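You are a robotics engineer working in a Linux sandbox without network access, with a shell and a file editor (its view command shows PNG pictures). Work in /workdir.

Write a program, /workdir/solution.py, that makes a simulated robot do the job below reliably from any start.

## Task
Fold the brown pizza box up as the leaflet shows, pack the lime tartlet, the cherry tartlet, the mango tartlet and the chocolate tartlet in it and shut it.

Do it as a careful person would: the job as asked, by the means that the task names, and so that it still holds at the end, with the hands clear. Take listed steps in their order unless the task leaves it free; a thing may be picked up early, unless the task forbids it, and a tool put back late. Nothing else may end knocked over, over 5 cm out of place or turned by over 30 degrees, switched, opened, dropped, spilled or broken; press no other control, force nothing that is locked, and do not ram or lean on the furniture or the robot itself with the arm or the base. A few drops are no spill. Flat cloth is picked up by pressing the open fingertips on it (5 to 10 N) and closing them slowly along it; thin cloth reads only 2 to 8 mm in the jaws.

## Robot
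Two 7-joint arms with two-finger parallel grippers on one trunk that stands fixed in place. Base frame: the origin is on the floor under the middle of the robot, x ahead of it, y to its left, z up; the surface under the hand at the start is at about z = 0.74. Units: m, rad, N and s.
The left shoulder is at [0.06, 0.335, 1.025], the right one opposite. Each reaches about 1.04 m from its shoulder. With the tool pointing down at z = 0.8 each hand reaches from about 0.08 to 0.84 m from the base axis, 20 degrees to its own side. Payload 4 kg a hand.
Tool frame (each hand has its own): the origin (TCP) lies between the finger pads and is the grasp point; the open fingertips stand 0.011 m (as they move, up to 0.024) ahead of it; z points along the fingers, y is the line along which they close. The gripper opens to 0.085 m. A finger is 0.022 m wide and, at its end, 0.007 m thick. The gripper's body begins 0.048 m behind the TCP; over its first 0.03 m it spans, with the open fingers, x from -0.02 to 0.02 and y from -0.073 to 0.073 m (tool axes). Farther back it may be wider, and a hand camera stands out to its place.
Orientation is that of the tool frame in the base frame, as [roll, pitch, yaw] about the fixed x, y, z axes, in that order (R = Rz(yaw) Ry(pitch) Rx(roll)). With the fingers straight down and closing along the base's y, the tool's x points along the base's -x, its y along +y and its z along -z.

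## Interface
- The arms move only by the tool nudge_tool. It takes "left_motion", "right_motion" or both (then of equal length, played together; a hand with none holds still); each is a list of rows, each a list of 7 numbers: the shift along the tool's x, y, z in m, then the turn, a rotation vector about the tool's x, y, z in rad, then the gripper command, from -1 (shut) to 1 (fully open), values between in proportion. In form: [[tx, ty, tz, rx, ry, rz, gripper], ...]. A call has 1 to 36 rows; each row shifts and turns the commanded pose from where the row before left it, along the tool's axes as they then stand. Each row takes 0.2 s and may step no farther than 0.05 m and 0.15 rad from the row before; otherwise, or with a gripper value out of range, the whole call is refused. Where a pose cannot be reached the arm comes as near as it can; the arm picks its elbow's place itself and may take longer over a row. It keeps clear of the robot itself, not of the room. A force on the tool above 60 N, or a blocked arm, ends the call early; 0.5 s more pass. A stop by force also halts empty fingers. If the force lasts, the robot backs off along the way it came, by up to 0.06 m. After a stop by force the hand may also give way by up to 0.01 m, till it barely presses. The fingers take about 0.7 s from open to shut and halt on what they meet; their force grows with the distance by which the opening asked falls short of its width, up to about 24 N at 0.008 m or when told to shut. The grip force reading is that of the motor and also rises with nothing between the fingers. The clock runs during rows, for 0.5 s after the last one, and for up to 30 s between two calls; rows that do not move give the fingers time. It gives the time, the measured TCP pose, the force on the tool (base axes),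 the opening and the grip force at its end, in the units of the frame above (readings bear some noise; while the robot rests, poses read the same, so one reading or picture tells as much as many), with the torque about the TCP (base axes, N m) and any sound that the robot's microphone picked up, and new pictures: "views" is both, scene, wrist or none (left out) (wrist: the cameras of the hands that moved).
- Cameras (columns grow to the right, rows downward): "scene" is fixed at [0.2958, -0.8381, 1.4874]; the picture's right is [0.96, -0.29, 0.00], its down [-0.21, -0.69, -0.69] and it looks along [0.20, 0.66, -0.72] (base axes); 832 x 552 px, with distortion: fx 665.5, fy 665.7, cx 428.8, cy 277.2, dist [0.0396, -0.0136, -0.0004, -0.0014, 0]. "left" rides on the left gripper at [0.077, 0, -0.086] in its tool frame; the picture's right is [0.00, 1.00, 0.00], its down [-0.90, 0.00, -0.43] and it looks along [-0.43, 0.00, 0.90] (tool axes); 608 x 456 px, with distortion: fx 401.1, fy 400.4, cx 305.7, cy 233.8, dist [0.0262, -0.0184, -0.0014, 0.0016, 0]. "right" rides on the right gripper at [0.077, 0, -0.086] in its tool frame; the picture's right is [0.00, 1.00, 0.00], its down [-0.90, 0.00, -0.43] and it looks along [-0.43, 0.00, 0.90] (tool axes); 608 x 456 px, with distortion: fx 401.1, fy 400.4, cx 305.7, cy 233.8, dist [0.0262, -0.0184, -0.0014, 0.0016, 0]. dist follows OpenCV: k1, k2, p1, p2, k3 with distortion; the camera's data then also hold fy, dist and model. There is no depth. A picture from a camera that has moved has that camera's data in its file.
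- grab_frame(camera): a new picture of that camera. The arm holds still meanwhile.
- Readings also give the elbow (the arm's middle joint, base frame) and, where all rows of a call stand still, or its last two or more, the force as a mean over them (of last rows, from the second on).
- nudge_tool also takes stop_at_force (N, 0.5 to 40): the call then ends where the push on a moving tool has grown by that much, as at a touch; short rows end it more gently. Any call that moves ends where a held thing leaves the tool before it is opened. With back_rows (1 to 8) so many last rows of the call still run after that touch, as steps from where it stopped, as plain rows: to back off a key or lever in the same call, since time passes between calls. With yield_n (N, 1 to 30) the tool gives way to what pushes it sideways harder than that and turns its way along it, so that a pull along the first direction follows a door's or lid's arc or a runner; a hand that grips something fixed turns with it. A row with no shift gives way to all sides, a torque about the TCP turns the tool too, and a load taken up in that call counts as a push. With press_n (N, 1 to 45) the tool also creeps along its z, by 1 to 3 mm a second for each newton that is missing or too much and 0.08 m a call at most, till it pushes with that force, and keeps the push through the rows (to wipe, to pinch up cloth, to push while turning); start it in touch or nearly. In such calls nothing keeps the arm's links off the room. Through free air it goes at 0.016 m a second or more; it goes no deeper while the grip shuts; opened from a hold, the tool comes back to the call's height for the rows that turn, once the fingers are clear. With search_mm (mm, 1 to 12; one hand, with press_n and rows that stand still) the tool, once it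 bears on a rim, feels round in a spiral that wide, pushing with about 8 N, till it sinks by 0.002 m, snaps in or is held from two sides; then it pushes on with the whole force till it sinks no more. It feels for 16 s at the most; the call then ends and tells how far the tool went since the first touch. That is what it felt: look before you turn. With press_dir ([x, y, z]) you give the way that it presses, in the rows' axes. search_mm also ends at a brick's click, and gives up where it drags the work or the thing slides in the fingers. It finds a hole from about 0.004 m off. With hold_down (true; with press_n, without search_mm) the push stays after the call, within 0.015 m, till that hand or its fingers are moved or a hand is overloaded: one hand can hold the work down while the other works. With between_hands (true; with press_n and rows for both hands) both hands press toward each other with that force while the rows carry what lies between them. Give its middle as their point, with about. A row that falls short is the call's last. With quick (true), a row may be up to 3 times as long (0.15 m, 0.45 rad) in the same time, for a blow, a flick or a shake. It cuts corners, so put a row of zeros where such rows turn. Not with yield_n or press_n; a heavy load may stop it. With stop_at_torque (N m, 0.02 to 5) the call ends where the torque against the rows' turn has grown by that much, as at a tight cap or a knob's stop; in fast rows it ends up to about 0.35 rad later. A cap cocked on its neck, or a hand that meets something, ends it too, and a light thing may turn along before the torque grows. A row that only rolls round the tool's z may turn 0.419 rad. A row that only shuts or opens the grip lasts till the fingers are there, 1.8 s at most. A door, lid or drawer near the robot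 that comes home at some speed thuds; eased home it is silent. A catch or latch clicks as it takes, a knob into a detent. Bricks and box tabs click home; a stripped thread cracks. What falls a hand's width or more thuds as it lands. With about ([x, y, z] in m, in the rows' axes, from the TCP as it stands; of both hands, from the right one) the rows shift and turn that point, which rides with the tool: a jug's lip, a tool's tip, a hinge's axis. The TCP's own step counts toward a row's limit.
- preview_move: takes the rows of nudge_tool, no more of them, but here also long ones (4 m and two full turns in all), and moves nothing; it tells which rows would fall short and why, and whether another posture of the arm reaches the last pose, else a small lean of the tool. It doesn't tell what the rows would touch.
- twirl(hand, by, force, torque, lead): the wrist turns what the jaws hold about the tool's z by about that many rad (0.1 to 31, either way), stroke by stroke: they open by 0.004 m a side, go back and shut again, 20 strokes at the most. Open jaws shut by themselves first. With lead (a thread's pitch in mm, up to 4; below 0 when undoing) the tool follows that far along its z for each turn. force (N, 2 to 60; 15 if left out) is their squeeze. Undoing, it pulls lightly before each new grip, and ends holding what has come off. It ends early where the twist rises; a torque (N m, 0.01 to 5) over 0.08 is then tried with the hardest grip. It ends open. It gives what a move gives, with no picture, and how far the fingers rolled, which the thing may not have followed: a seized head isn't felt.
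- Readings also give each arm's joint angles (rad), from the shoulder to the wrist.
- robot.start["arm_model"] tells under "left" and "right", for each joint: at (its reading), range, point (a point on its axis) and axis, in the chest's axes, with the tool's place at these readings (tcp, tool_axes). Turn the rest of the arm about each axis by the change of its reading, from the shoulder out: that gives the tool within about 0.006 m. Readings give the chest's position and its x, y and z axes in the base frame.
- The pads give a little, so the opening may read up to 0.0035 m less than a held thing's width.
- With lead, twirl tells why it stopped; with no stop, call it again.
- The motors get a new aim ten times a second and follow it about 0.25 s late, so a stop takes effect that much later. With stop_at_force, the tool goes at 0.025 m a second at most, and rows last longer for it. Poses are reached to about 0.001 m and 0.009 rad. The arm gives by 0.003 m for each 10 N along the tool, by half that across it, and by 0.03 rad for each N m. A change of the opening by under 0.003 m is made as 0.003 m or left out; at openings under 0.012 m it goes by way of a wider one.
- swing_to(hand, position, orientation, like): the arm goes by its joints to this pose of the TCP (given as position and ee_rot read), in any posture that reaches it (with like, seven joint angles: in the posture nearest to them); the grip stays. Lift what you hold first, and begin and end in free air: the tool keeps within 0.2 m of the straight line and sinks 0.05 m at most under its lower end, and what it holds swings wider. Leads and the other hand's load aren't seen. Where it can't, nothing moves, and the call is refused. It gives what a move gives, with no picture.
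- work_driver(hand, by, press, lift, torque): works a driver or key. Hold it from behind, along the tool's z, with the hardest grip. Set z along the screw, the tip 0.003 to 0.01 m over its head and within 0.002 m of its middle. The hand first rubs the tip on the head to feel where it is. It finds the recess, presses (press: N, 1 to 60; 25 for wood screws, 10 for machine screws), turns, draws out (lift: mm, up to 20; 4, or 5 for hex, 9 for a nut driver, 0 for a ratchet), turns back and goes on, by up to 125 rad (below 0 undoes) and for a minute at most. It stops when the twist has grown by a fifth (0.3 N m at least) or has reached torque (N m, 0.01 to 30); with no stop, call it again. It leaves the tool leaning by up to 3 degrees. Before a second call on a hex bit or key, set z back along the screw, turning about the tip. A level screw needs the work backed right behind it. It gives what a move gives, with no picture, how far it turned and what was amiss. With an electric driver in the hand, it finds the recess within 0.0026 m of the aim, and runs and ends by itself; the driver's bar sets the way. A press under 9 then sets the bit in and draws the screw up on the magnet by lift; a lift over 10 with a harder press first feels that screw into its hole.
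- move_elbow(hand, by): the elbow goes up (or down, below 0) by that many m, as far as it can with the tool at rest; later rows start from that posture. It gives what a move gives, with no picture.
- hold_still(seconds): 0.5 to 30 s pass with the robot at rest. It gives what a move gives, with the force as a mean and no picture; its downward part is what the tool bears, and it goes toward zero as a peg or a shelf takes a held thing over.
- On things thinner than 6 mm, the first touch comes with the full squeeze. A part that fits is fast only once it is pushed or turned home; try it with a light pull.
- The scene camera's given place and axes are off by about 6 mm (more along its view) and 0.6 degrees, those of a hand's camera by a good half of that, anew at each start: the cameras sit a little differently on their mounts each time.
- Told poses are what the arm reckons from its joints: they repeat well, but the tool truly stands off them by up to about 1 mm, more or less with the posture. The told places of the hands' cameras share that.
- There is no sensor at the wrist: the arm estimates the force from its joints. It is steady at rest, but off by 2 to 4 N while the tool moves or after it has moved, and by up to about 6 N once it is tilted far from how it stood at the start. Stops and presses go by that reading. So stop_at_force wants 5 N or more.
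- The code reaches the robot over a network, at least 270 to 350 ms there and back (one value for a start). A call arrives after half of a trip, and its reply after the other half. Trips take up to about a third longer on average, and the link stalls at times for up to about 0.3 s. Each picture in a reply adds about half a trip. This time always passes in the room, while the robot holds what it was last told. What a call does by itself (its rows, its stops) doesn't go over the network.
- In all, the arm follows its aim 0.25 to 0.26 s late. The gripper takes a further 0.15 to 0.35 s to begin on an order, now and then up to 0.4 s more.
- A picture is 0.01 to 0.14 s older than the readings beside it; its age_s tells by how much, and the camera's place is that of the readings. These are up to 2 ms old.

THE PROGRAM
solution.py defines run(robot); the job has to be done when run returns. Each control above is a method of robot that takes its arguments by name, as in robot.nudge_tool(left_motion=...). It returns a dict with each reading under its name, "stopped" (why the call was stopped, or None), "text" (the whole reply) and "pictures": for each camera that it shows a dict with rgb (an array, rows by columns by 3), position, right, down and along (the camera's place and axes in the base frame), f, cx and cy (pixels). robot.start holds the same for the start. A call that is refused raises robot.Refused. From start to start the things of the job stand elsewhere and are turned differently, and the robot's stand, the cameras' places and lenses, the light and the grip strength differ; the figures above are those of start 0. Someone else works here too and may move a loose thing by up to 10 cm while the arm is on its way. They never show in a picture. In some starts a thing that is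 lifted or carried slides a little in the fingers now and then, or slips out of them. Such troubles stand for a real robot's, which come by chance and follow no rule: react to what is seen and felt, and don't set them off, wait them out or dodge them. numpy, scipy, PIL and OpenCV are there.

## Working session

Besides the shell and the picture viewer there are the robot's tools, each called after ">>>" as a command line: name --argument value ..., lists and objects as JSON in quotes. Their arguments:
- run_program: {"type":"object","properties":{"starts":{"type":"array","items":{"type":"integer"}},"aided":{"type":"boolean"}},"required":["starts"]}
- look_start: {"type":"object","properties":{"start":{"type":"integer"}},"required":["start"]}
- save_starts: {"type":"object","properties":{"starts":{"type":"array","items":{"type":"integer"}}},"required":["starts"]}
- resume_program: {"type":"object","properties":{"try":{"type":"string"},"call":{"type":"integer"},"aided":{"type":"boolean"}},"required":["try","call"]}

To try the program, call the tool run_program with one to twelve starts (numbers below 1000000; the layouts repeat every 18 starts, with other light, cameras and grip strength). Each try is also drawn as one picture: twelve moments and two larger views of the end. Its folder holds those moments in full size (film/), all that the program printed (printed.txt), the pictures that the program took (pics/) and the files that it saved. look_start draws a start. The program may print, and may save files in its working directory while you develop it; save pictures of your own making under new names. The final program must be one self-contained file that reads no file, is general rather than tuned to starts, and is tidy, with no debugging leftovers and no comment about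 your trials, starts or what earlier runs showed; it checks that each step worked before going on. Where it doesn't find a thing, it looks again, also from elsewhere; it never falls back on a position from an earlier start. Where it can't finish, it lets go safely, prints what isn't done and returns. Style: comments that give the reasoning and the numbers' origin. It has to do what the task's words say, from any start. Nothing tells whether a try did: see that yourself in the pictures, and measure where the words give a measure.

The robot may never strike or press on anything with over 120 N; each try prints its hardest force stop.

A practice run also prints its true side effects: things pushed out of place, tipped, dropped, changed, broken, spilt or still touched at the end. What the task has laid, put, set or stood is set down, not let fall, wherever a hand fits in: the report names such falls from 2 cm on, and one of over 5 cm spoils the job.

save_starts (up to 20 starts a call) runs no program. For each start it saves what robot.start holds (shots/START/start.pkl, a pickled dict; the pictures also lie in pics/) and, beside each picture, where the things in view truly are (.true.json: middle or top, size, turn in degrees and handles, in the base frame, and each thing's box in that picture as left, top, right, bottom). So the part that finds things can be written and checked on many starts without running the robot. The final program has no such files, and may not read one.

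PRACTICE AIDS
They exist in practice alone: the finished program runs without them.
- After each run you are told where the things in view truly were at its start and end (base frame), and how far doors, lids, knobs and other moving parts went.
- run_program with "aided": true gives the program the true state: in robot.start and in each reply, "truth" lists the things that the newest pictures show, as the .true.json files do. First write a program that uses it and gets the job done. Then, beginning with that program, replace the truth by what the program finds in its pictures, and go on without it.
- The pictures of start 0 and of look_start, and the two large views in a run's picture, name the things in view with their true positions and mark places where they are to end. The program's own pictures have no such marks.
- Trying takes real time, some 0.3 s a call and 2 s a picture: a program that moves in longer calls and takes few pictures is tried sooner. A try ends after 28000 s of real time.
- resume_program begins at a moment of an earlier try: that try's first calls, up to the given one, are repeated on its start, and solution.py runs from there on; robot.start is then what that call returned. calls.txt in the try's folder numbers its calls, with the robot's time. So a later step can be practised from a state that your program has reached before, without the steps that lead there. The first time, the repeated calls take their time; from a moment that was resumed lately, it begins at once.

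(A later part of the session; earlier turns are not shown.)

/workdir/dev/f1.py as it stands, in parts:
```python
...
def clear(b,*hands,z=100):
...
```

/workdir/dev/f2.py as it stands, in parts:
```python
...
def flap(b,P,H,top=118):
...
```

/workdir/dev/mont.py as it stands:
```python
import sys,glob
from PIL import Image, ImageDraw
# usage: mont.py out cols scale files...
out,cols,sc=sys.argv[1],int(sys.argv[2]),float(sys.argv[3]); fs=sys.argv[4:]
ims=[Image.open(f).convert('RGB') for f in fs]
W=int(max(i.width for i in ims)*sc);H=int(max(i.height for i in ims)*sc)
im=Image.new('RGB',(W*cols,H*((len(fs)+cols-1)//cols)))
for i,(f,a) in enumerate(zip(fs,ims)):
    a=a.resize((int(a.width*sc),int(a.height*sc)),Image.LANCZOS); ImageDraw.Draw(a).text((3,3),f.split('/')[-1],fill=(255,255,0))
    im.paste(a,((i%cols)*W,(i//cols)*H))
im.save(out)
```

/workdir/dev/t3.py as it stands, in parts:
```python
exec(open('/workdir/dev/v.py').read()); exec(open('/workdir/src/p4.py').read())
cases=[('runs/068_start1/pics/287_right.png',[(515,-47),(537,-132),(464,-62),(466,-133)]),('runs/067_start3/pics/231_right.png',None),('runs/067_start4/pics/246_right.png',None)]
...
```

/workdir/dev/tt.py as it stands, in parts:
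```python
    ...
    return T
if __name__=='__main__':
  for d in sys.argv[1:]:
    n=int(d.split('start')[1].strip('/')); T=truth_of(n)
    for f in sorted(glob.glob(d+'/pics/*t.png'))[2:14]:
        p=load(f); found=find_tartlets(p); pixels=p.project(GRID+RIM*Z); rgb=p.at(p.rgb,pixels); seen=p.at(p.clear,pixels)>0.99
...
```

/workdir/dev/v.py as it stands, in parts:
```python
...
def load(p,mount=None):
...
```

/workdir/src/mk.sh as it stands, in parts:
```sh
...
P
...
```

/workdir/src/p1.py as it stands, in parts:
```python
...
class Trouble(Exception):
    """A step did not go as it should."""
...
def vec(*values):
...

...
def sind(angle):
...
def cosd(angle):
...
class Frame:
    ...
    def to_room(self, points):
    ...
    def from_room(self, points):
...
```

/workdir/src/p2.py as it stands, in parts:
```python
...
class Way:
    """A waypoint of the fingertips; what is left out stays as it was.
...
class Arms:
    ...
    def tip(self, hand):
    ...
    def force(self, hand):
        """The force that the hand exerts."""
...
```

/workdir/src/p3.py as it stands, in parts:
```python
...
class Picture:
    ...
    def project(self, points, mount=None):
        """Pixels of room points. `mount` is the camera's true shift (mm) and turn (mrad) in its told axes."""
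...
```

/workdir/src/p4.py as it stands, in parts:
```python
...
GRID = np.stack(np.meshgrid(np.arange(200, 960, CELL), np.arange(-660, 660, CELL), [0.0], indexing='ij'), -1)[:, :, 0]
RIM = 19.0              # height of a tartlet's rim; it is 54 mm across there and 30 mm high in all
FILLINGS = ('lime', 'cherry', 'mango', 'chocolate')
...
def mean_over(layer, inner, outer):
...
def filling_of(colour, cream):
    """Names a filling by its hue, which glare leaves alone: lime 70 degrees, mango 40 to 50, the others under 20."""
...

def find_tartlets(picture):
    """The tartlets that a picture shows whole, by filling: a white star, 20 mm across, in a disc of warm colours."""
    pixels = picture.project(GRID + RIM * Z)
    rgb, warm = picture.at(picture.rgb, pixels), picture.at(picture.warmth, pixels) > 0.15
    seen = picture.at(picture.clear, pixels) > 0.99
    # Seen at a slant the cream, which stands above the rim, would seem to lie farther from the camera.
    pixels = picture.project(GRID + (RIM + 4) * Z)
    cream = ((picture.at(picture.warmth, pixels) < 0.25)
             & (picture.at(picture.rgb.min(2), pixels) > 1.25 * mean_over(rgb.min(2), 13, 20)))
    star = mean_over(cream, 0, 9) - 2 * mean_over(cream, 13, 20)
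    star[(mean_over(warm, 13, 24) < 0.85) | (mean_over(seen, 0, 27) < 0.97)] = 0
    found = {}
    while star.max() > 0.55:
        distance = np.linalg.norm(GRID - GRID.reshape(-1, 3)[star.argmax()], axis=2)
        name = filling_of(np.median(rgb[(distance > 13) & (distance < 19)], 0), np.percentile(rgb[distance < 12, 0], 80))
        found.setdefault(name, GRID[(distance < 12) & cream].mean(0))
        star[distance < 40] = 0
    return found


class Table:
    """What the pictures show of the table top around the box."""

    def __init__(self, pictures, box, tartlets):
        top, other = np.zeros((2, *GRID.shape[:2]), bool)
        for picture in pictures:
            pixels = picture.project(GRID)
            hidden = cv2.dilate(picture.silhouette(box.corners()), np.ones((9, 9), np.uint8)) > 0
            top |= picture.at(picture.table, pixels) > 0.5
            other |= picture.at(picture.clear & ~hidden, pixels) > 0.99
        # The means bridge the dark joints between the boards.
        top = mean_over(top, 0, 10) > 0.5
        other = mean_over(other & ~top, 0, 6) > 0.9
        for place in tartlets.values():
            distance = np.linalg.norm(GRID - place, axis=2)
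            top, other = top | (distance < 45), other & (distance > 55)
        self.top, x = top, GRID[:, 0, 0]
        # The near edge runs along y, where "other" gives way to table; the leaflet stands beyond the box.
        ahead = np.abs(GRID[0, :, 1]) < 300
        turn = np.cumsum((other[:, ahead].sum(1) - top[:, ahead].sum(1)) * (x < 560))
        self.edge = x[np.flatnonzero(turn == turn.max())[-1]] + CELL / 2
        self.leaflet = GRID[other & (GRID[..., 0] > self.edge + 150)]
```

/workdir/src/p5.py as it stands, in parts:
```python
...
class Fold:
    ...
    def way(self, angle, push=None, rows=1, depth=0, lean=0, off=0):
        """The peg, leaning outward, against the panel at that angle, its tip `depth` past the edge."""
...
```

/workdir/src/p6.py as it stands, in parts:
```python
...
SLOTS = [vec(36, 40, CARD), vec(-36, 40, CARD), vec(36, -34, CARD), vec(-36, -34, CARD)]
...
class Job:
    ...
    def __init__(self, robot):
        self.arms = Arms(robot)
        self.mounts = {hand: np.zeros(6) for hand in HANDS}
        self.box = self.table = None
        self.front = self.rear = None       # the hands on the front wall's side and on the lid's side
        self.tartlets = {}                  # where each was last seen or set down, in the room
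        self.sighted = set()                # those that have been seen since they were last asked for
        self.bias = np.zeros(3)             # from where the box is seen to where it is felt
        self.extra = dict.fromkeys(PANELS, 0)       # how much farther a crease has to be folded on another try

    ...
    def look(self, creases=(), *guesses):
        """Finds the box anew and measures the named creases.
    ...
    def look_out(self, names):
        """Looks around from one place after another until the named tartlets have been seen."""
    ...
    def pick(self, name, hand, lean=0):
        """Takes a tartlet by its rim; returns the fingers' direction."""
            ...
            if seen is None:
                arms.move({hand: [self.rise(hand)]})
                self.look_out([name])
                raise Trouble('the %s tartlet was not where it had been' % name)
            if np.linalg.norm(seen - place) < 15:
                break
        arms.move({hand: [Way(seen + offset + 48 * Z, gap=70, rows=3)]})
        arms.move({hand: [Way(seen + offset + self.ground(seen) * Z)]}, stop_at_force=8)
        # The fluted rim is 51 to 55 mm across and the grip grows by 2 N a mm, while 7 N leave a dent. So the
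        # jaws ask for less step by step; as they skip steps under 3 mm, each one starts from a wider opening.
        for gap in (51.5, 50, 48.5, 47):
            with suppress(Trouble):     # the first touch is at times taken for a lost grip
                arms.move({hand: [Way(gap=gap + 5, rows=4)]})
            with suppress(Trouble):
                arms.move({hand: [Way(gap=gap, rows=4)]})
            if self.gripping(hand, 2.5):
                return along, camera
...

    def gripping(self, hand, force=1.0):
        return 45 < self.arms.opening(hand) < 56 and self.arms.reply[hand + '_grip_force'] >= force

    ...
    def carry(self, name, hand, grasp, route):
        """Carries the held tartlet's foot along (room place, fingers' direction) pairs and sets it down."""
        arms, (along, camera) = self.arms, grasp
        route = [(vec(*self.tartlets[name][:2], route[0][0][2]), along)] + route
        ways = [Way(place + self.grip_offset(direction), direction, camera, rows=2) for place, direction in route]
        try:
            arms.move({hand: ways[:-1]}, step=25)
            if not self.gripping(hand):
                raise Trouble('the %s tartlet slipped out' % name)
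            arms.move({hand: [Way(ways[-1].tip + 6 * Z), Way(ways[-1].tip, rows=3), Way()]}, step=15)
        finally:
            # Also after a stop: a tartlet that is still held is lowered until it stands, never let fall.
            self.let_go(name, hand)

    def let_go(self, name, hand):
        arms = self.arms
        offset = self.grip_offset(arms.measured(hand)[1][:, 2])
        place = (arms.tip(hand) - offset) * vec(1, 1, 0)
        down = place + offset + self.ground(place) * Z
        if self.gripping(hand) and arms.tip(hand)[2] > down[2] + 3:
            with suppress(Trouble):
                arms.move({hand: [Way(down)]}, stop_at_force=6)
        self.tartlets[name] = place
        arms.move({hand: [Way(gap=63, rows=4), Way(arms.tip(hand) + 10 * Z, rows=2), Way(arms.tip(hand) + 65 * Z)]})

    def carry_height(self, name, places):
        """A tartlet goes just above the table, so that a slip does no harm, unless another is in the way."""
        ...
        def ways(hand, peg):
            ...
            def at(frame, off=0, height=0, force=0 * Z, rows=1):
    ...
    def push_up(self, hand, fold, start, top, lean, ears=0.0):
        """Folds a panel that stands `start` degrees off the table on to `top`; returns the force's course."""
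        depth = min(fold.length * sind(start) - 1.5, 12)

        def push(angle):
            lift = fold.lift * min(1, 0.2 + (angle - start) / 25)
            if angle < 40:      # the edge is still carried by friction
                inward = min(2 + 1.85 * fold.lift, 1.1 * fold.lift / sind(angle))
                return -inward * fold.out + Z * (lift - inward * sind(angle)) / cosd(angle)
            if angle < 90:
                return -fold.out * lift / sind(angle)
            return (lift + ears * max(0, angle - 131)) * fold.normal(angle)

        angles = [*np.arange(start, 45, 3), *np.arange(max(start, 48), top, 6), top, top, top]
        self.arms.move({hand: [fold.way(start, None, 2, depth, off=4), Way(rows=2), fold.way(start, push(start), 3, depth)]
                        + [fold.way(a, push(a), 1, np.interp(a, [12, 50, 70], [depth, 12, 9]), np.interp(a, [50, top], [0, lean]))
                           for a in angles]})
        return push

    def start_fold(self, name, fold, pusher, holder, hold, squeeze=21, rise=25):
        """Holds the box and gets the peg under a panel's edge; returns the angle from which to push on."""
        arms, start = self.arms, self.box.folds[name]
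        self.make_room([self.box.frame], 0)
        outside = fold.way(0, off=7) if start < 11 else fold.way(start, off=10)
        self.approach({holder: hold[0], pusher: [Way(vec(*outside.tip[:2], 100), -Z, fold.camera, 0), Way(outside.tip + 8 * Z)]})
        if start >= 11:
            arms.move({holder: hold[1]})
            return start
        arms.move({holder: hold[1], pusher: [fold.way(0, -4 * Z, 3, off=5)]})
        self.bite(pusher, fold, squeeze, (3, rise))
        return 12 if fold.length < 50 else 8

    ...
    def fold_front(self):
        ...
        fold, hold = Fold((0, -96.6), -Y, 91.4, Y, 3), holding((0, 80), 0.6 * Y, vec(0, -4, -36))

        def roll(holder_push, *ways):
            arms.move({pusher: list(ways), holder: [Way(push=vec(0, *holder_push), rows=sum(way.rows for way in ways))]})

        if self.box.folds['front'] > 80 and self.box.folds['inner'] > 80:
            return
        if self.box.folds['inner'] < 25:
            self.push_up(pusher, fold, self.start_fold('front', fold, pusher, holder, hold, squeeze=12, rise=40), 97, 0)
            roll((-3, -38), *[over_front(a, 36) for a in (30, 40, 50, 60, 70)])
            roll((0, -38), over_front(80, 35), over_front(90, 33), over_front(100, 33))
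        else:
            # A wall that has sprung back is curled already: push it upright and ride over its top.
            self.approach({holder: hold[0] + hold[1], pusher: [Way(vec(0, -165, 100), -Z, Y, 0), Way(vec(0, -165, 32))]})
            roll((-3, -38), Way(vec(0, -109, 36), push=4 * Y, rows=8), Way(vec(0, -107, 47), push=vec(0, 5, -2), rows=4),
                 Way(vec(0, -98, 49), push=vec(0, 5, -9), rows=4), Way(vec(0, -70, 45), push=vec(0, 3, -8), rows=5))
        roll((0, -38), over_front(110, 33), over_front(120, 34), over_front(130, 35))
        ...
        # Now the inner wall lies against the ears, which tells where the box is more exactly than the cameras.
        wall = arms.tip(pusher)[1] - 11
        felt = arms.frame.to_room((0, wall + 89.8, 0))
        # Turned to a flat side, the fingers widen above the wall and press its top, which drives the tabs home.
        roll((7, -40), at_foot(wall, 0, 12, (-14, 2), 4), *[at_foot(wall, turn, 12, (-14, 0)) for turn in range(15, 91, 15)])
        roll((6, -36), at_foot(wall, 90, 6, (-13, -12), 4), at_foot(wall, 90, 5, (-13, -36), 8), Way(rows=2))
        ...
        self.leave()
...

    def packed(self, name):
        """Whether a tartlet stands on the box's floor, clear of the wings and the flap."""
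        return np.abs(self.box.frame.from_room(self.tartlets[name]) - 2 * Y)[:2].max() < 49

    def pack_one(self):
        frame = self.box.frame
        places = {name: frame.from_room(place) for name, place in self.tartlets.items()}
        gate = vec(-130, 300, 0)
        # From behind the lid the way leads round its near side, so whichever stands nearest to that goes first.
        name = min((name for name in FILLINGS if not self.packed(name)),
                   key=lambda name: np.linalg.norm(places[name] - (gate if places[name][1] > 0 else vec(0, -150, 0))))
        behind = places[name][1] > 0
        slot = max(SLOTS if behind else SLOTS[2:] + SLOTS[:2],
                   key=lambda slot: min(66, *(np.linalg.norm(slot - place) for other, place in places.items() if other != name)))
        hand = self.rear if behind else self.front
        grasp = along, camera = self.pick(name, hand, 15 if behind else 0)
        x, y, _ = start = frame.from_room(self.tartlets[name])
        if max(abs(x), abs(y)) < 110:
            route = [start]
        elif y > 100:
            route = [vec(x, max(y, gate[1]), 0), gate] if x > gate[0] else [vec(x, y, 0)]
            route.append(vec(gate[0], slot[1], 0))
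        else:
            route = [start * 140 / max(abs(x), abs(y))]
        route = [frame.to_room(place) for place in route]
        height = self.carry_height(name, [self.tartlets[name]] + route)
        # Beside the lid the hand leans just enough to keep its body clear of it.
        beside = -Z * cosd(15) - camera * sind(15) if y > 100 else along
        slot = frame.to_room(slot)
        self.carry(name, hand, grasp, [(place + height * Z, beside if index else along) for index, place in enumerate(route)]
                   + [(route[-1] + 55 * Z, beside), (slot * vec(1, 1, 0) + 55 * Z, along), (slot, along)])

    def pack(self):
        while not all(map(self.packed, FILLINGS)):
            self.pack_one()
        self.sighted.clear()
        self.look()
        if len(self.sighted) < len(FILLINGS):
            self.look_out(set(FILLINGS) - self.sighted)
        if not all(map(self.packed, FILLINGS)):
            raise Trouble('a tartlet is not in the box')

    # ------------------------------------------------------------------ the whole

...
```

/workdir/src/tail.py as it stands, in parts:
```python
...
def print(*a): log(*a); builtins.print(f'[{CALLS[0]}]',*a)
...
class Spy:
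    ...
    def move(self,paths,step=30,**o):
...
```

```bash
cd /workdir; python3 - <<'E'
p=open('src/p4.py').read()
i=p.index("def find_tartlets"); j=p.index("class Table")
p=p[:i]+'''def find_tartlets(picture):
    """The tartlets that a picture shows whole, by filling: a white star, 20 mm across, in a disc of warm colours."""
    pixels = picture.project(GRID + RIM * Z)
    rgb, warm = picture.at(picture.rgb, pixels), np.clip(picture.at(picture.warmth, pixels) / 0.2 - 0.4, 0, 1)
    seen = picture.at(picture.clear, pixels) > 0.99
    # Seen at a slant the cream, which stands above the rim, would seem to lie farther from the camera.
    pixels = picture.project(GRID + (RIM + 4) * Z)
    cream = ((picture.at(picture.warmth, pixels) < 0.25)
             & (picture.at(picture.rgb.min(2), pixels) > 1.25 * mean_over(rgb.min(2), 13, 20)))
    # A clear star scores 0.9 and the leaflet's drawings up to 0.6. Glare blurs the star, but on the table the
    # disc's outline makes up for that.
    star = mean_over(cream, 0, 9) - 2 * mean_over(cream, 13, 20)
    disc = mean_over(warm, 21, 26) - mean_over(warm, 29, 34)
    score = np.maximum(star, 0.45 * star + 0.75 * disc) * (mean_over(warm > 0.35, 13, 24) > 0.85) * (mean_over(seen, 0, 27) > 0.97)
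    found = {}
    while score.max() > 0.72:
        distance = np.linalg.norm(GRID - GRID.reshape(-1, 3)[score.argmax()], axis=2)
        name = filling_of(np.median(rgb[(distance > 13) & (distance < 19)], 0), np.percentile(rgb[distance < 12, 0], 80))
        found.setdefault(name, GRID[(distance < 7) & (score > 0.85 * score.max())].mean(0))
        score[distance < 40] = 0
    return found


'''+p[j:]
open('src/p4.py','w').write(p)
E
cat > dev/t4.py <<'E'
exec(open('/workdir/dev/v.py').read()); exec(open('/workdir/src_bak6/p4.py').read()); old=find_tartlets
exec(open('/workdir/src/p4.py').read().replace("found.setdefault(name, GRID[(distance < 7) & (score > 0.85 * score.max())].mean(0))","found.setdefault(name+'*'*(name in found), np.r_[GRID[(distance < 7) & (score > 0.85 * score.max())].mean(0)[:2],score.max()*100,star.ravel()[score.argmax()]*100,disc.ravel()[score.argmax()]*100])").replace('> 0.72','> 0.5'))
from multiprocessing import Pool
def job(f):
    p=load(f); return f,old(p),find_tartlets(p)
if __name__=='__main__':
    fs=[f for d in sys.argv[1:] for f in sorted(glob.glob(d+'/pics/*t.png'))]
    R=Pool(2).map(job,fs); D=[]
    for f,a,b in R:
        for k in set(a)|set(b):
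            if k in a and k in b and np.linalg.norm(a[k][:2]-b[k][:2])<5:
                D.append([*(b[k][:2]-a[k][:2]),b[k][2]])
                if b[k][2]<82: print('weak',f[5:],k,b[k])
            elif k in a or b[k][2]<80 or b[k][0]>680: print(f[5:].replace('/pics',''),k,a.get(k),b.get(k))
    D=np.array(D); print(len(fs),len(D),np.abs(D[:,:2]).mean(0),np.abs(D[:,:2]).max(0),np.percentile(D[:,2],[0,5,50]))
E
time python3 dev/t4.py runs/06[1-8]_* 2>&1 | tail -60
```

```text
weak 061_start0/pics/003_right.png chocolate [ 659.  -378.    57.    52.1   44.7]
weak 061_start0/pics/006_left.png mango [754.8 196.   73.8  60.4  62.1]
weak 063_start1/pics/001_left.png mango [608.8 349.2  70.3  61.6  56.8]
weak 064_start0/pics/002_left.png mango [754.  197.   67.   44.3  62.8]
weak 064_start0/pics/021_left.png mango [755.  195.   79.6  63.   68.4]
weak 064_start5/pics/005_left.png mango [758.  406.   72.9  56.1  63.6]
weak 064_start5/pics/030_right.png mango [ 708.  -208.    72.2   58.    61.5]
weak 064_start5/pics/097_left.png mango [761.  407.   63.6  51.3  54. ]
weak 065_start5/pics/005_left.png mango [758.  406.   72.9  56.1  63.5]
weak 067_start3/pics/169_left.png mango [627.  328.   73.1  56.5  63.6]
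weak 067_start3/pics/191_left.png mango [626.5 327.   55.6  52.3  42.7]
weak 067_start3/pics/200_right.png chocolate [ 776.  -383.    69.7   62.9   55.1]
067_start3/225_left.png mango None [813.   49.   57.6  57.6   1.7]
067_start3/226_left.png mango None [813.2  48.2  53.6  53.6   1.4]
067_start3/228_right.png mango [ 919. -274.    0.] None
067_start3/230_right.png mango None [616.  -66.   51.4  51.4  20.2]
067_start3/231_left.png mango None [812.5  48.8  53.6  53.6   1.1]
067_start3/233_left.png mango None [812.5  48.8  53.6  53.6   1.2]
067_start4/008_right.png mango None [ 934.  -375.    50.    -0.    66.7]
068_start1/277_right.png mango None [466.  -64.   64.1  64.1  19.8]
068_start1/286_right.png mango None [466.  -64.   65.9  65.9  19.3]
559 326 [0.3 0.3] [2.  1.3] [ 55.6  92.4 111.5]
real	3m1.328s
user	5m10.444s
sys	0m26.977s
```

```bash
cd /workdir; python3 - <<'E'
p=open('src/p4.py').read()
i=p.index("    # A clear star scores"); j=p.index("        distance = np.linalg.norm(GRID - GRID.reshape(-1, 3)[score")
p=p[:i]+'''    # A clear star scores 0.9 and the leaflet's drawings up to 0.6. Glare blurs a star down to 0.45; then the
    # disc's outline has to show too, which it does on the table though not on card.
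    star = mean_over(cream, 0, 9) - 2 * mean_over(cream, 13, 20)
    disc = mean_over(warm, 21, 26) - mean_over(warm, 29, 34)
    likely = ((star > 0.72) | (np.minimum(star, disc) > 0.36)) & (mean_over(warm > 0.35, 13, 24) > 0.85)
    score = (star + 2 * np.maximum(disc - 0.25, 0)) * (likely & (mean_over(seen, 0, 27) > 0.97))
    found = {}
    while score.max() > 0:
'''+p[j:]
open('src/p4.py','w').write(p)
E
sed -i "s/.replace('> 0.72','> 0.5')//; s/if b\[k\]\[2\]<82/if b[k][2]<90/; s/b\[k\]\[2\]<80 or/b[k][3]<75 or/" dev/t4.py; (python3 dev/t4.py runs/06[1-8]_* > /tmp/t4.out 2>&1 &) ; python3 dev/mont.py /tmp/m.png 3 0.7 runs/067_start3/pics/191_left.png runs/064_start5/pics/097_left.png runs/061_start0/pics/003_right.png; grep -n "def pick" -A200 src/p6.py | sed -n '1,5p'
```

```text
142:    def pick(self, name, hand, lean=0):
143-        """Takes a tartlet by its rim; returns the fingers' direction."""
144-        arms = self.arms
145-        arms.frame, other = ROOM, HANDS[hand == 'left']
146-        arms.travel({other: [self.rise(other), Way(vec(430, 430 if other == 'left' else -430, 260), -Z, -X)]})
```

View /tmp/m.png

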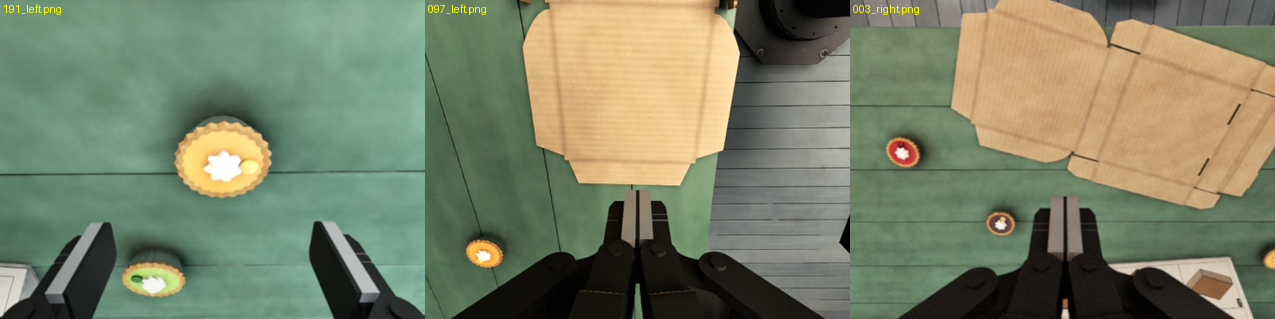

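```bash
cd /workdir; pkill -f t4.py; python3 - <<'E'
p=open('src/p4.py').read()
def sub(a,b,cnt=1):
    global p
    assert p.count(a)>=1,a
    p=p.replace(a,b,cnt)
def between(a,b,new):
    global p
    i=p.index(a); j=p.index(b,i); p=p[:i]+new+p[j:]
sub("    likely = ((star > 0.72) | (np.minimum(star, disc) > 0.36)) & (mean_over(warm > 0.35, 13, 24) > 0.85)\n    score = (star + 2 * np.maximum(disc - 0.25, 0)) * (likely & (mean_over(seen, 0, 27) > 0.97))",
"    likely = (star > 0.72) | ((cv2.dilate(star, np.ones((5, 5))) > 0.4) & (disc > 0.38))\n    likely &= (mean_over(warm > 0.35, 13, 24) > 0.85) & (mean_over(seen, 0, 27) > 0.97)\n    score = likely * np.maximum(star, 2 * disc)")
sub("Glare blurs a star down to 0.45; then the\n    # disc's outline","A slant blurs a star down to 0.5; then the\n    # disc's outline")
open('src/p4.py','w').write(p)

p=open('src/p6.py').read()
sub("""        self.bias = np.zeros(3) ""","""        self.fallen = set()                 # those that slipped out and have to be set down properly
        self.bias = np.zeros(3) """)
between("        # The fluted rim is 51","    def gripping",'''        # The fluted rim is 51 to 55 mm across and the grip grows by 2.6 N a mm, while 7 N leave a dent. So the
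        # jaws work up to 5.5 N; as they skip steps under 3 mm, each try starts from a wider opening.
        gap = 51
        while gap > 45:
            for opening in (gap + 5, gap):
                with suppress(Trouble):     # the first touch is at times taken for a lost grip
                    arms.move({hand: [Way(gap=opening, rows=4)]})
            if self.gripping(hand, 4):
                return along, camera
            if arms.opening(hand) < 56:
                gap -= np.clip((5.5 - arms.reply[hand + '_grip_force']) / 2.6, 0.5, 1.8)
            else:
                gap -= 0.3
        raise Trouble('the %s tartlet is not in the fingers' % name)

''')
between("        try:\n            arms.move({hand: ways[:-1]}, step=25)","    def let_go",'''        try:
            try:
                arms.move({hand: ways[:-1]}, step=25)
            except Trouble:
                # One that has only slid in the fingers is set down and taken anew, but not on top of a wall.
                if not self.gripping(hand) or arms.tip(hand)[2] < ways[-2].tip[2] - 10:
                    raise
                arms.move({hand: ways[-2:-1]}, step=25)
            with suppress(Trouble):     # touching down early may be taken for a lost grip
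                arms.move({hand: [Way(ways[-1].tip + 6 * Z), Way(ways[-1].tip, rows=3), Way()]}, step=15)
            if not self.gripping(hand):
                raise Trouble('the %s tartlet slipped out' % name)
        except Trouble:
            self.fallen.add(name)
            raise
        finally:
            # Also after a stop: a tartlet that is still held is lowered until it stands, never let fall.
            self.let_go(name, hand)

''')
between("    def packed(self, name):","    # ------------------------------------------------------------------ the whole",'''    def packed(self, name):
        """Whether a tartlet has been set on the box's floor, clear of the wings and the flap."""
        return name not in self.fallen and np.abs(self.box.frame.from_room(self.tartlets[name]) - 2 * Y)[:2].max() < 49

    def pack_one(self):
        """Takes the next tartlet to a free slot: low beside the box, and then just high enough over a wall."""
        frame = self.box.frame
        places = {name: frame.from_room(place) for name, place in self.tartlets.items()}
        # From behind the lid the way leads round its near side, from elsewhere over the front wall.
        gates = {name: vec(-128, 300, 0) if place[1] > 100 else vec(0, -143, 0) for name, place in places.items()}
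        name = min((name for name in FILLINGS if not self.packed(name)),
                   key=lambda name: (np.abs(places[name]).max() > 90, np.linalg.norm(places[name] - gates[name])))
        gate, behind = gates[name], places[name][1] > 100
        slot = max(SLOTS if behind else SLOTS[2:] + SLOTS[:2],
                   key=lambda slot: min(66, *(np.linalg.norm(slot - place) for other, place in places.items() if other != name)))
        hand = self.rear if behind else self.front
        self.fallen.discard(name)
        grasp = along, camera = self.pick(name, hand, 15 if behind else 0)
        x, y, _ = start = frame.from_room(self.tartlets[name])
        if max(abs(x), abs(y)) < 90:
            route = [start]
            slot = max(SLOTS, key=lambda slot: min(66, *(np.linalg.norm(slot - place) for other, place in places.items()
                                                       if other != name)) - np.linalg.norm(slot - start) / 50)
        elif behind:
            route = ([vec(x, max(y, gate[1]), 0), gate] if x > gate[0] else [start]) + [vec(gate[0], slot[1], 0)]
        else:
            route = [vec(x, min(y, gate[1]), 0), vec(slot[0], gate[1], 0)]
        route, slot = [frame.to_room(place) for place in route], frame.to_room(slot)
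        height = self.carry_height(name, [self.tartlets[name]] + route)
        over = (38 if len(route) == 1 else 52) * Z      # the tartlets are 30 mm high and the walls 45
        # Beside the lid the hand leans just enough to keep its body clear of it.
        beside = -Z * cosd(15) - camera * sind(15) if behind else along
        self.carry(name, hand, grasp, [(place + height * Z, beside if index else along) for index, place in enumerate(route)]
                   + [(route[-1] + over, beside)] * 2 + [(slot * vec(1, 1, 0) + over, along), (slot, along)])

    def pack(self):
        while not all(map(self.packed, FILLINGS)):
            self.pack_one()
        self.sighted.clear()
        self.look()
        if len(self.sighted) < len(FILLINGS):
            self.look_out(set(FILLINGS) - self.sighted)
        if not all(map(self.packed, FILLINGS)):
            raise Trouble('a tartlet is not in the box')

''')
# front wall
sub("        depth = min(fold.length * sind(start) - 1.5, 12)\n","        # The tip starts on the table, in case the panel has sprung back farther than expected.\n        depth = min(fold.length * sind(start), 12)\n")
sub("[fold.way(start, None, 2, depth, off=4), Way(rows=2), fold.way(start, push(start), 3, depth)]","[fold.way(start, -3 * Z, 2, depth, off=4), Way(rows=2), fold.way(start, push(start) - 3 * Z, 3, depth)]")
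sub("return 12 if fold.length < 50 else 8","return 12 if fold.length < 50 else 5")
sub("squeeze=12, rise=40","squeeze=13, rise=44")
sub("""        wall = arms.tip(pusher)[1] - 11
""","""        wall = arms.tip(pusher)[1] - 11
        if wall < -100 or arms.force(pusher)[1] > -12:
            raise Trouble('the front wall has slipped from under the finger')
""")
open('src/p6.py','w').write(p)
E
cat > dev/t4.py <<'E'
exec(open('/workdir/dev/v.py').read()); exec(open('/workdir/src_bak6/p4.py').read()); old=find_tartlets
exec(open('/workdir/src/p4.py').read().replace("found.setdefault(name, GRID[(distance < 7) & (score > 0.85 * score.max())].mean(0))","found.setdefault(name+'*'*(name in found), np.r_[GRID[(distance < 7) & (score > 0.85 * score.max())].mean(0)[:2],star[distance<5].max()*100,disc.ravel()[score.argmax()]*100])"))
from multiprocessing import Pool
def job(f):
    p=load(f); return f,old(p),find_tartlets(p)
if __name__=='__main__':
    fs=[f for d in sys.argv[1:] for f in sorted(glob.glob(d+'/pics/*t.png'))]
    R=Pool(2).map(job,fs); D=[]
    for f,a,b in R:
        for k in set(a)|set(b):
            if k in a and k in b and np.linalg.norm(a[k][:2]-b[k][:2])<5:
                D.append([*(b[k][:2]-a[k][:2]),b[k][2]])
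                if b[k][2]<60 or b[k][3]<50: print('weak',f[5:],k,b[k])
            elif k in a or b[k][2]<80 or b[k][0]>680: print(f[5:].replace('/pics',''),k,a.get(k),b.get(k))
    D=np.array(D); print(len(fs),len(D),np.abs(D[:,:2]).mean(0),np.abs(D[:,:2]).max(0),np.percentile(D[:,2],[0,5,50]))
E
(nice python3 dev/t4.py runs/06[1-8]_* > /tmp/t4.out 2>&1 &) ; sed -i 's/f=f.f_back if f.f_code.co_name in(.travel.,.roll.) else f;/f=f.f_back if f.f_code.co_name=="move" else f; f=f.f_back if f.f_code.co_name in("travel","roll") else f;/' src/tail.py; grep -n 'co_name' src/tail.py | cut -c1-220; src/mk.sh dev "trace('shut'); TRIES=2"
```

```text
21:            a=s.job.arms; old=a.reply; a.reply=res; f=sys._getframe(2); f=f.f_back if f.f_code.co_name=="move" else f; f=f.f_back if f.f_code.co_name in("travel","roll") else f; nm=f.f_code.co_name+'<'+f.f_back.f_code
71:        if f.f_code.co_name not in fns or o: return _move(self,paths,step,**o)
```

>>> run_program --starts '[11,13,7,1]' --aided true

```text
start 11: the program ran to its end; ended at 647 s after 177 calls; force stops 0; side effects: tartlet broken; tartlet was dropped, not set down; picture: runs/069_start11/film.png
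truly, at the start (base frame, m): brown pizza box middle [0.594, 0.064, 0.741], turned 168.0 degrees; lime tartlet middle [0.614, 0.391, 0.755], turned 145.0 degrees; brown pizza box inside top [0.594, 0.062, 0.743], turned 168.0 degrees; cherry tartlet middle [0.48, -0.336, 0.755], turned 38.0 degrees; mango tartlet middle [0.799, 0.408, 0.755], turned -168.0 degrees; chocolate tartlet middle [0.679, -0.344, 0.755], turned -90.0 degrees; brown pizza box right front ear middle [0.509, 0.205, 0.741], turned to -0.0 degrees (shut 90.0, open 0.0); brown pizza box lid middle [0.546, -0.162, 0.741], turned to 0.0 degrees (shut 90.0, open 0.0); brown pizza box lid flap middle [0.524, -0.269, 0.741], turned to 0.0 degrees (shut 90.0, open 0.0); brown pizza box right lid wing middle [0.444, -0.144, 0.741], turned to 0.0 degrees (shut 90.0, open 0.0); brown pizza box wall top middle [0.624, 0.204, 0.741], turned to 0.0 degrees (shut 90.0, open 0.0); brown pizza box front wall middle [0.619, 0.179, 0.741], turned to -0.0 degrees (shut 90.0, open 0.0); brown pizza box inner wall middle [0.629, 0.228, 0.741], turned to 0.0 degrees (shut 90.0, open 0.0); brown pizza box right side middle [0.484, 0.087, 0.741], turned to 0.0 degrees (shut 90.0, open 0.0); brown pizza box left lid wing middle [0.647, -0.187, 0.741], turned to 0.0 degrees (shut 90.0, open 0.0); brown pizza box back wall middle [0.57, -0.052, 0.741], turned to -0.0 degrees (shut 90.0, open 0.0)
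truly, at the end (base frame, m): brown pizza box middle [0.548, 0.075, 0.741], turned 179.0 degrees; lime tartlet middle [0.614, 0.391, 0.755], turned 145.0 degrees; brown pizza box inside top [0.548, 0.073, 0.743], turned 179.0 degrees; mango tartlet middle [0.799, 0.408, 0.755], turned -168.0 degrees; chocolate tartlet middle [0.679, -0.344, 0.755], turned -90.0 degrees; brown pizza box lid flap middle [0.545, -0.137, 0.942], turned to 66.2 degrees (shut 90.0, open 0.0); brown pizza box wall top middle [0.55, 0.169, 0.785], turned to 84.6 degrees (shut 90.0, open 0.0); brown pizza box lid middle [0.546, -0.1, 0.849], turned to 15.6 degrees (shut 90.0, open 0.0); brown pizza box front wall middle [0.55, 0.172, 0.763], turned to 89.3 degrees (shut 90.0, open 0.0); brown pizza box inner wall middle [0.55, 0.165, 0.764], turned to 94.4 degrees (shut 90.0, open 0.0); brown pizza box left lid wing middle [0.631, -0.089, 0.861], turned to 94.7 degrees (shut 90.0, open 0.0); brown pizza box right lid wing middle [0.46, -0.086, 0.861], turned to 94.6 degrees (shut 90.0, open 0.0); brown pizza box left side middle [0.64, 0.073, 0.763], turned to 88.8 degrees (shut 90.0, open 0.0); brown pizza box right side middle [0.457, 0.076, 0.763], turned to 88.8 degrees (shut 90.0, open 0.0); brown pizza box back wall middle [0.547, -0.037, 0.756], turned to 43.3 degrees (shut 90.0, open 0.0); brown pizza box left back ear middle [0.615, -0.022, 0.763], turned to 84.8 degrees (shut 90.0, open 0.0)
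truly, parts that move: brown pizza box right front ear turns from 90 (shut) to 0 (open) degrees: -0 at the start, -27.9 to 145.3 on the way, 89.5 at the end; brown pizza box lid turns from 90 (shut) to 0 (open) degrees: 0 at the start, -0.4 to 34.2 on the way, 15.6 at the end; brown pizza box lid flap turns from 90 (shut) to 0 (open) degrees: 0 at the start, 0 to 113.4 on the way, 66.2 at the end; brown pizza box right lid wing turns from 90 (shut) to 0 (open) degrees: 0 at the start, 0 to 158.5 on the way, 94.6 at the end; brown pizza box wall top turns from 90 (shut) to 0 (open) degrees: 0 at the start, 0 to 85.4 on the way, 84.6 at the end; brown pizza box front wall turns from 90 (shut) to 0 (open) degrees: -0 at the start, -0.1 to 91.4 on the way, 89.3 at the end; brown pizza box inner wall turns from 90 (shut) to 0 (open) degrees: 0 at the start, 0 to 110.6 on the way, 94.4 at the end; brown pizza box right side turns from 90 (shut) to 0 (open) degrees: 0 at the start, 0 to 146.5 on the way, 88.8 at the end
[147]   trouble: the cherry tartlet is not in the fingers
[157]   trouble: not in sight: the cherry tartlet
[167]   trouble: not in sight: the cherry tartlet
[177]   trouble: not in sight: the cherry tartlet
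[177] FAILED 12 pack the tartlets

start 13: the program ran to its end; ended at 721 s after 244 calls; force stops 0; side effects: none; picture: runs/069_start13/film.png
truly, at the start (base frame, m): brown pizza box middle [0.594, 0.038, 0.741], turned 21.0 degrees; lime tartlet middle [0.524, 0.456, 0.755], turned 36.0 degrees; brown pizza box inside top [0.593, 0.039, 0.743], turned 21.0 degrees; cherry tartlet middle [0.521, -0.352, 0.755], turned 170.0 degrees; mango tartlet middle [0.764, 0.333, 0.755], turned -83.0 degrees; chocolate tartlet middle [0.637, -0.342, 0.755], turned -146.0 degrees; brown pizza box lid middle [0.51, 0.253, 0.741], turned to 0.0 degrees (shut 90.0, open 0.0); brown pizza box left lid wing middle [0.412, 0.218, 0.741], turned to 0.0 degrees (shut 90.0, open 0.0); brown pizza box lid flap middle [0.471, 0.354, 0.741], turned to 0.0 degrees (shut 90.0, open 0.0); brown pizza box right lid wing middle [0.606, 0.293, 0.741], turned to 0.0 degrees (shut 90.0, open 0.0); brown pizza box back wall middle [0.551, 0.148, 0.741], turned to -0.0 degrees (shut 90.0, open 0.0); brown pizza box left front ear middle [0.532, -0.116, 0.741], turned to 0.0 degrees (shut 90.0, open 0.0); brown pizza box left back ear middle [0.446, 0.106, 0.741], turned to 0.0 degrees (shut 90.0, open 0.0); brown pizza box right back ear middle [0.656, 0.188, 0.741], turned to 0.0 degrees (shut 90.0, open 0.0); brown pizza box inner wall middle [0.654, -0.119, 0.741], turned to 0.0 degrees (shut 90.0, open 0.0); brown pizza box wall top middle [0.646, -0.096, 0.741], turned to 0.0 degrees (shut 90.0, open 0.0)
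truly, at the end (base frame, m): brown pizza box middle [0.544, -0.075, 0.741], turned 1.0 degrees; brown pizza box inside top [0.544, -0.073, 0.743], turned 1.0 degrees; brown pizza box wall top middle [0.545, -0.168, 0.785], turned to 82.7 degrees (shut 90.0, open 0.0); brown pizza box front wall middle [0.545, -0.171, 0.763], turned to 89.4 degrees (shut 90.0, open 0.0); brown pizza box inner wall middle [0.545, -0.164, 0.764], turned to 96.3 degrees (shut 90.0, open 0.0); brown pizza box lid flap middle [0.545, -0.16, 0.765], turned to 86.0 degrees (shut 90.0, open 0.0); brown pizza box lid middle [0.544, -0.068, 0.783], turned to 93.6 degrees (shut 90.0, open 0.0); brown pizza box right lid wing middle [0.63, -0.069, 0.767], turned to 93.3 degrees (shut 90.0, open 0.0); brown pizza box left lid wing middle [0.458, -0.071, 0.767], turned to 93.8 degrees (shut 90.0, open 0.0); brown pizza box right side middle [0.636, -0.074, 0.763], turned to 89.2 degrees (shut 90.0, open 0.0); brown pizza box left side middle [0.452, -0.076, 0.763], turned to 89.2 degrees (shut 90.0, open 0.0); brown pizza box back wall middle [0.543, 0.023, 0.763], turned to 87.1 degrees (shut 90.0, open 0.0); box leaflet middle [0.874, 0.047, 0.873], turned -83.0 degrees
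truly, parts that move: brown pizza box lid turns from 90 (shut) to 0 (open) degrees: 0 at the start, -0.4 to 93.6 on the way, 93.6 at the end; brown pizza box left lid wing turns from 90 (shut) to 0 (open) degrees: 0 at the start, 0 to 158.1 on the way, 93.8 at the end; brown pizza box lid flap turns from 90 (shut) to 0 (open) degrees: 0 at the start, 0 to 113.5 on the way, 86 at the end; brown pizza box right lid wing turns from 90 (shut) to 0 (open) degrees: 0 at the start, 0 to 157.3 on the way, 93.3 at the end; brown pizza box back wall turns from 90 (shut) to 0 (open) degrees: -0 at the start, -0.2 to 90.6 on the way, 87.1 at the end; brown pizza box left front ear turns from 90 (shut) to 0 (open) degrees: 0 at the start, -27.9 to 144.4 on the way, 89.5 at the end; brown pizza box left back ear turns from 90 (shut) to 0 (open) degrees: 0 at the start, -27.9 to 144.1 on the way, 89.4 at the end; brown pizza box right back ear turns from 90 (shut) to 0 (open) degrees: 0 at the start, -27.9 to 144.2 on the way, 89.5 at the end
[244] finished

start 7: the program ran to its end; ended at 905 s after 319 calls; force stops 0; side effects: none; picture: runs/069_start7/film.png
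truly, at the start (base frame, m): brown pizza box middle [0.612, -0.091, 0.741], turned -18.0 degrees; lime tartlet middle [0.529, 0.313, 0.755], turned -98.0 degrees; brown pizza box inside top [0.612, -0.089, 0.743], turned -18.0 degrees; cherry tartlet middle [0.615, -0.412, 0.755], turned 63.0 degrees; mango tartlet middle [0.789, 0.321, 0.755], turned -4.0 degrees; chocolate tartlet middle [0.737, -0.52, 0.755], turned -149.0 degrees; brown pizza box inner wall middle [0.559, -0.25, 0.741], turned to 0.0 degrees (shut 90.0, open 0.0); brown pizza box left lid wing middle [0.586, 0.164, 0.741], turned to 0.0 degrees (shut 90.0, open 0.0); brown pizza box wall top middle [0.567, -0.227, 0.741], turned to 0.0 degrees (shut 90.0, open 0.0); brown pizza box left back ear middle [0.541, 0.056, 0.741], turned to 0.0 degrees (shut 90.0, open 0.0); brown pizza box front wall middle [0.575, -0.203, 0.741], turned to -0.0 degrees (shut 90.0, open 0.0); brown pizza box left front ear middle [0.467, -0.17, 0.741], turned to 0.0 degrees (shut 90.0, open 0.0); brown pizza box right front ear middle [0.681, -0.241, 0.741], turned to 0.0 degrees (shut 90.0, open 0.0); brown pizza box lid middle [0.684, 0.129, 0.741], turned to 0.0 degrees (shut 90.0, open 0.0); brown pizza box lid flap middle [0.718, 0.232, 0.741], turned to 0.0 degrees (shut 90.0, open 0.0); brown pizza box back wall middle [0.649, 0.021, 0.741], turned to -0.0 degrees (shut 90.0, open 0.0)
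truly, at the end (base frame, m): brown pizza box middle [0.578, -0.084, 0.741], turned 0.0 degrees; lime tartlet middle [0.614, -0.045, 0.758], turned -101.0 degrees; brown pizza box inside top [0.578, -0.082, 0.743], turned 0.0 degrees; cherry tartlet middle [0.615, -0.119, 0.758], turned 62.0 degrees; mango tartlet middle [0.542, -0.045, 0.758], turned -4.0 degrees; chocolate tartlet middle [0.543, -0.119, 0.758], turned -147.0 degrees; brown pizza box lid flap middle [0.578, -0.022, 0.966], turned to -2.4 degrees (shut 90.0, open 0.0); brown pizza box wall top middle [0.578, -0.178, 0.785], turned to 82.3 degrees (shut 90.0, open 0.0); brown pizza box front wall middle [0.578, -0.181, 0.763], turned to 89.4 degrees (shut 90.0, open 0.0); brown pizza box lid middle [0.578, 0.011, 0.862], turned to 56.7 degrees (shut 90.0, open 0.0); brown pizza box left lid wing middle [0.491, -0.006, 0.86], turned to 91.4 degrees (shut 90.0, open 0.0); brown pizza box right lid wing middle [0.665, -0.006, 0.86], turned to 90.1 degrees (shut 90.0, open 0.0); brown pizza box left side middle [0.486, -0.084, 0.763], turned to 89.1 degrees (shut 90.0, open 0.0); brown pizza box right side middle [0.67, -0.084, 0.763], turned to 89.1 degrees (shut 90.0, open 0.0); brown pizza box back wall middle [0.578, 0.026, 0.758], turned to 51.3 degrees (shut 90.0, open 0.0); brown pizza box left back ear middle [0.51, 0.011, 0.763], turned to 86.0 degrees (shut 90.0, open 0.0)
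truly, parts that move: brown pizza box inner wall turns from 90 (shut) to 0 (open) degrees: 0 at the start, 0 to 115.5 on the way, 96.7 at the end; brown pizza box left lid wing turns from 90 (shut) to 0 (open) degrees: 0 at the start, 0 to 157.1 on the way, 91.4 at the end; brown pizza box wall top turns from 90 (shut) to 0 (open) degrees: 0 at the start, 0 to 83.1 on the way, 82.3 at the end; brown pizza box left back ear turns from 90 (shut) to 0 (open) degrees: 0 at the start, -27.9 to 145.6 on the way, 86 at the end; brown pizza box front wall turns from 90 (shut) to 0 (open) degrees: -0 at the start, -0.1 to 91.6 on the way, 89.4 at the end; brown pizza box left front ear turns from 90 (shut) to 0 (open) degrees: 0 at the start, -27.9 to 146.1 on the way, 89.5 at the end; brown pizza box right front ear turns from 90 (shut) to 0 (open) degrees: 0 at the start, -29.2 to 143.5 on the way, 89.5 at the end; brown pizza box lid turns from 90 (shut) to 0 (open) degrees: 0 at the start, -1 to 92.7 on the way, 56.7 at the end
[264]   trouble: the lid does not stay shut
[319]   trouble: the lid does not stay shut
[319] FAILED 13 shut the lid

start 1: the program ran to its end; ended at 793 s after 288 calls; force stops 0; side effects: none; picture: runs/069_start1/film.png
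truly, at the start (base frame, m): brown pizza box middle [0.507, -0.097, 0.741], turned 6.0 degrees; lime tartlet middle [0.431, 0.328, 0.755], turned 153.0 degrees; brown pizza box inside top [0.507, -0.095, 0.743], turned 6.0 degrees; cherry tartlet middle [0.34, -0.35, 0.755], turned 63.0 degrees; mango tartlet middle [0.617, 0.35, 0.755], turned -73.0 degrees; chocolate tartlet middle [0.653, -0.421, 0.755], turned 80.0 degrees; brown pizza box front wall middle [0.52, -0.215, 0.741], turned to -0.0 degrees (shut 90.0, open 0.0); brown pizza box wall top middle [0.522, -0.239, 0.741], turned to 0.0 degrees (shut 90.0, open 0.0); brown pizza box inner wall middle [0.525, -0.264, 0.741], turned to 0.0 degrees (shut 90.0, open 0.0); brown pizza box left front ear middle [0.407, -0.228, 0.741], turned to -0.0 degrees (shut 90.0, open 0.0); brown pizza box right front ear middle [0.632, -0.205, 0.741], turned to -0.0 degrees (shut 90.0, open 0.0); brown pizza box left side middle [0.395, -0.109, 0.741], turned to 0.0 degrees (shut 90.0, open 0.0); brown pizza box right side middle [0.62, -0.085, 0.741], turned to 0.0 degrees (shut 90.0, open 0.0); brown pizza box lid middle [0.483, 0.133, 0.741], turned to 0.0 degrees (shut 90.0, open 0.0); brown pizza box left lid wing middle [0.38, 0.125, 0.741], turned to 0.0 degrees (shut 90.0, open 0.0); brown pizza box lid flap middle [0.472, 0.241, 0.741], turned to 0.0 degrees (shut 90.0, open 0.0)
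truly, at the end (base frame, m): brown pizza box middle [0.498, -0.091, 0.741], turned 1.0 degrees; lime tartlet middle [0.535, -0.049, 0.758], turned 152.0 degrees; brown pizza box inside top [0.498, -0.089, 0.743], turned 1.0 degrees; cherry tartlet middle [0.534, -0.125, 0.758], turned 62.0 degrees; mango tartlet middle [0.463, -0.049, 0.758], turned -73.0 degrees; chocolate tartlet middle [0.463, -0.125, 0.758], turned 79.0 degrees; brown pizza box lid flap middle [0.498, -0.03, 0.965], turned to 1.5 degrees (shut 90.0, open 0.0); brown pizza box wall top middle [0.5, -0.185, 0.785], turned to 82.4 degrees (shut 90.0, open 0.0); brown pizza box front wall middle [0.5, -0.188, 0.763], turned to 89.4 degrees (shut 90.0, open 0.0); brown pizza box inner wall middle [0.5, -0.181, 0.764], turned to 96.5 degrees (shut 90.0, open 0.0); brown pizza box lid middle [0.497, 0.004, 0.862], turned to 56.6 degrees (shut 90.0, open 0.0); brown pizza box left lid wing middle [0.411, -0.014, 0.86], turned to 92.7 degrees (shut 90.0, open 0.0); brown pizza box right lid wing middle [0.584, -0.011, 0.86], turned to 92.5 degrees (shut 90.0, open 0.0); brown pizza box left side middle [0.407, -0.092, 0.763], turned to 89.1 degrees (shut 90.0, open 0.0); brown pizza box right side middle [0.59, -0.09, 0.763], turned to 89.0 degrees (shut 90.0, open 0.0); brown pizza box back wall middle [0.497, 0.019, 0.758], turned to 51.4 degrees (shut 90.0, open 0.0)
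truly, parts that move: brown pizza box front wall turns from 90 (shut) to 0 (open) degrees: -0 at the start, -0.1 to 91.4 on the way, 89.4 at the end; brown pizza box wall top turns from 90 (shut) to 0 (open) degrees: 0 at the start, 0 to 84 on the way, 82.4 at the end; brown pizza box inner wall turns from 90 (shut) to 0 (open) degrees: 0 at the start, 0 to 112.5 on the way, 96.5 at the end; brown pizza box left front ear turns from 90 (shut) to 0 (open) degrees: -0 at the start, -26.5 to 145.8 on the way, 89.6 at the end; brown pizza box right front ear turns from 90 (shut) to 0 (open) degrees: -0 at the start, -27.9 to 144.7 on the way, 89.6 at the end; brown pizza box left side turns from 90 (shut) to 0 (open) degrees: 0 at the start, 0 to 145.5 on the way, 89.1 at the end; brown pizza box right side turns from 90 (shut) to 0 (open) degrees: 0 at the start, 0 to 146.6 on the way, 89 at the end; brown pizza box lid turns from 90 (shut) to 0 (open) degrees: 0 at the start, -0.8 to 92.5 on the way, 56.6 at the end
[233]   trouble: the lid does not stay shut
[288]   trouble: the lid does not stay shut
[288] FAILED 13 shut the lid
```

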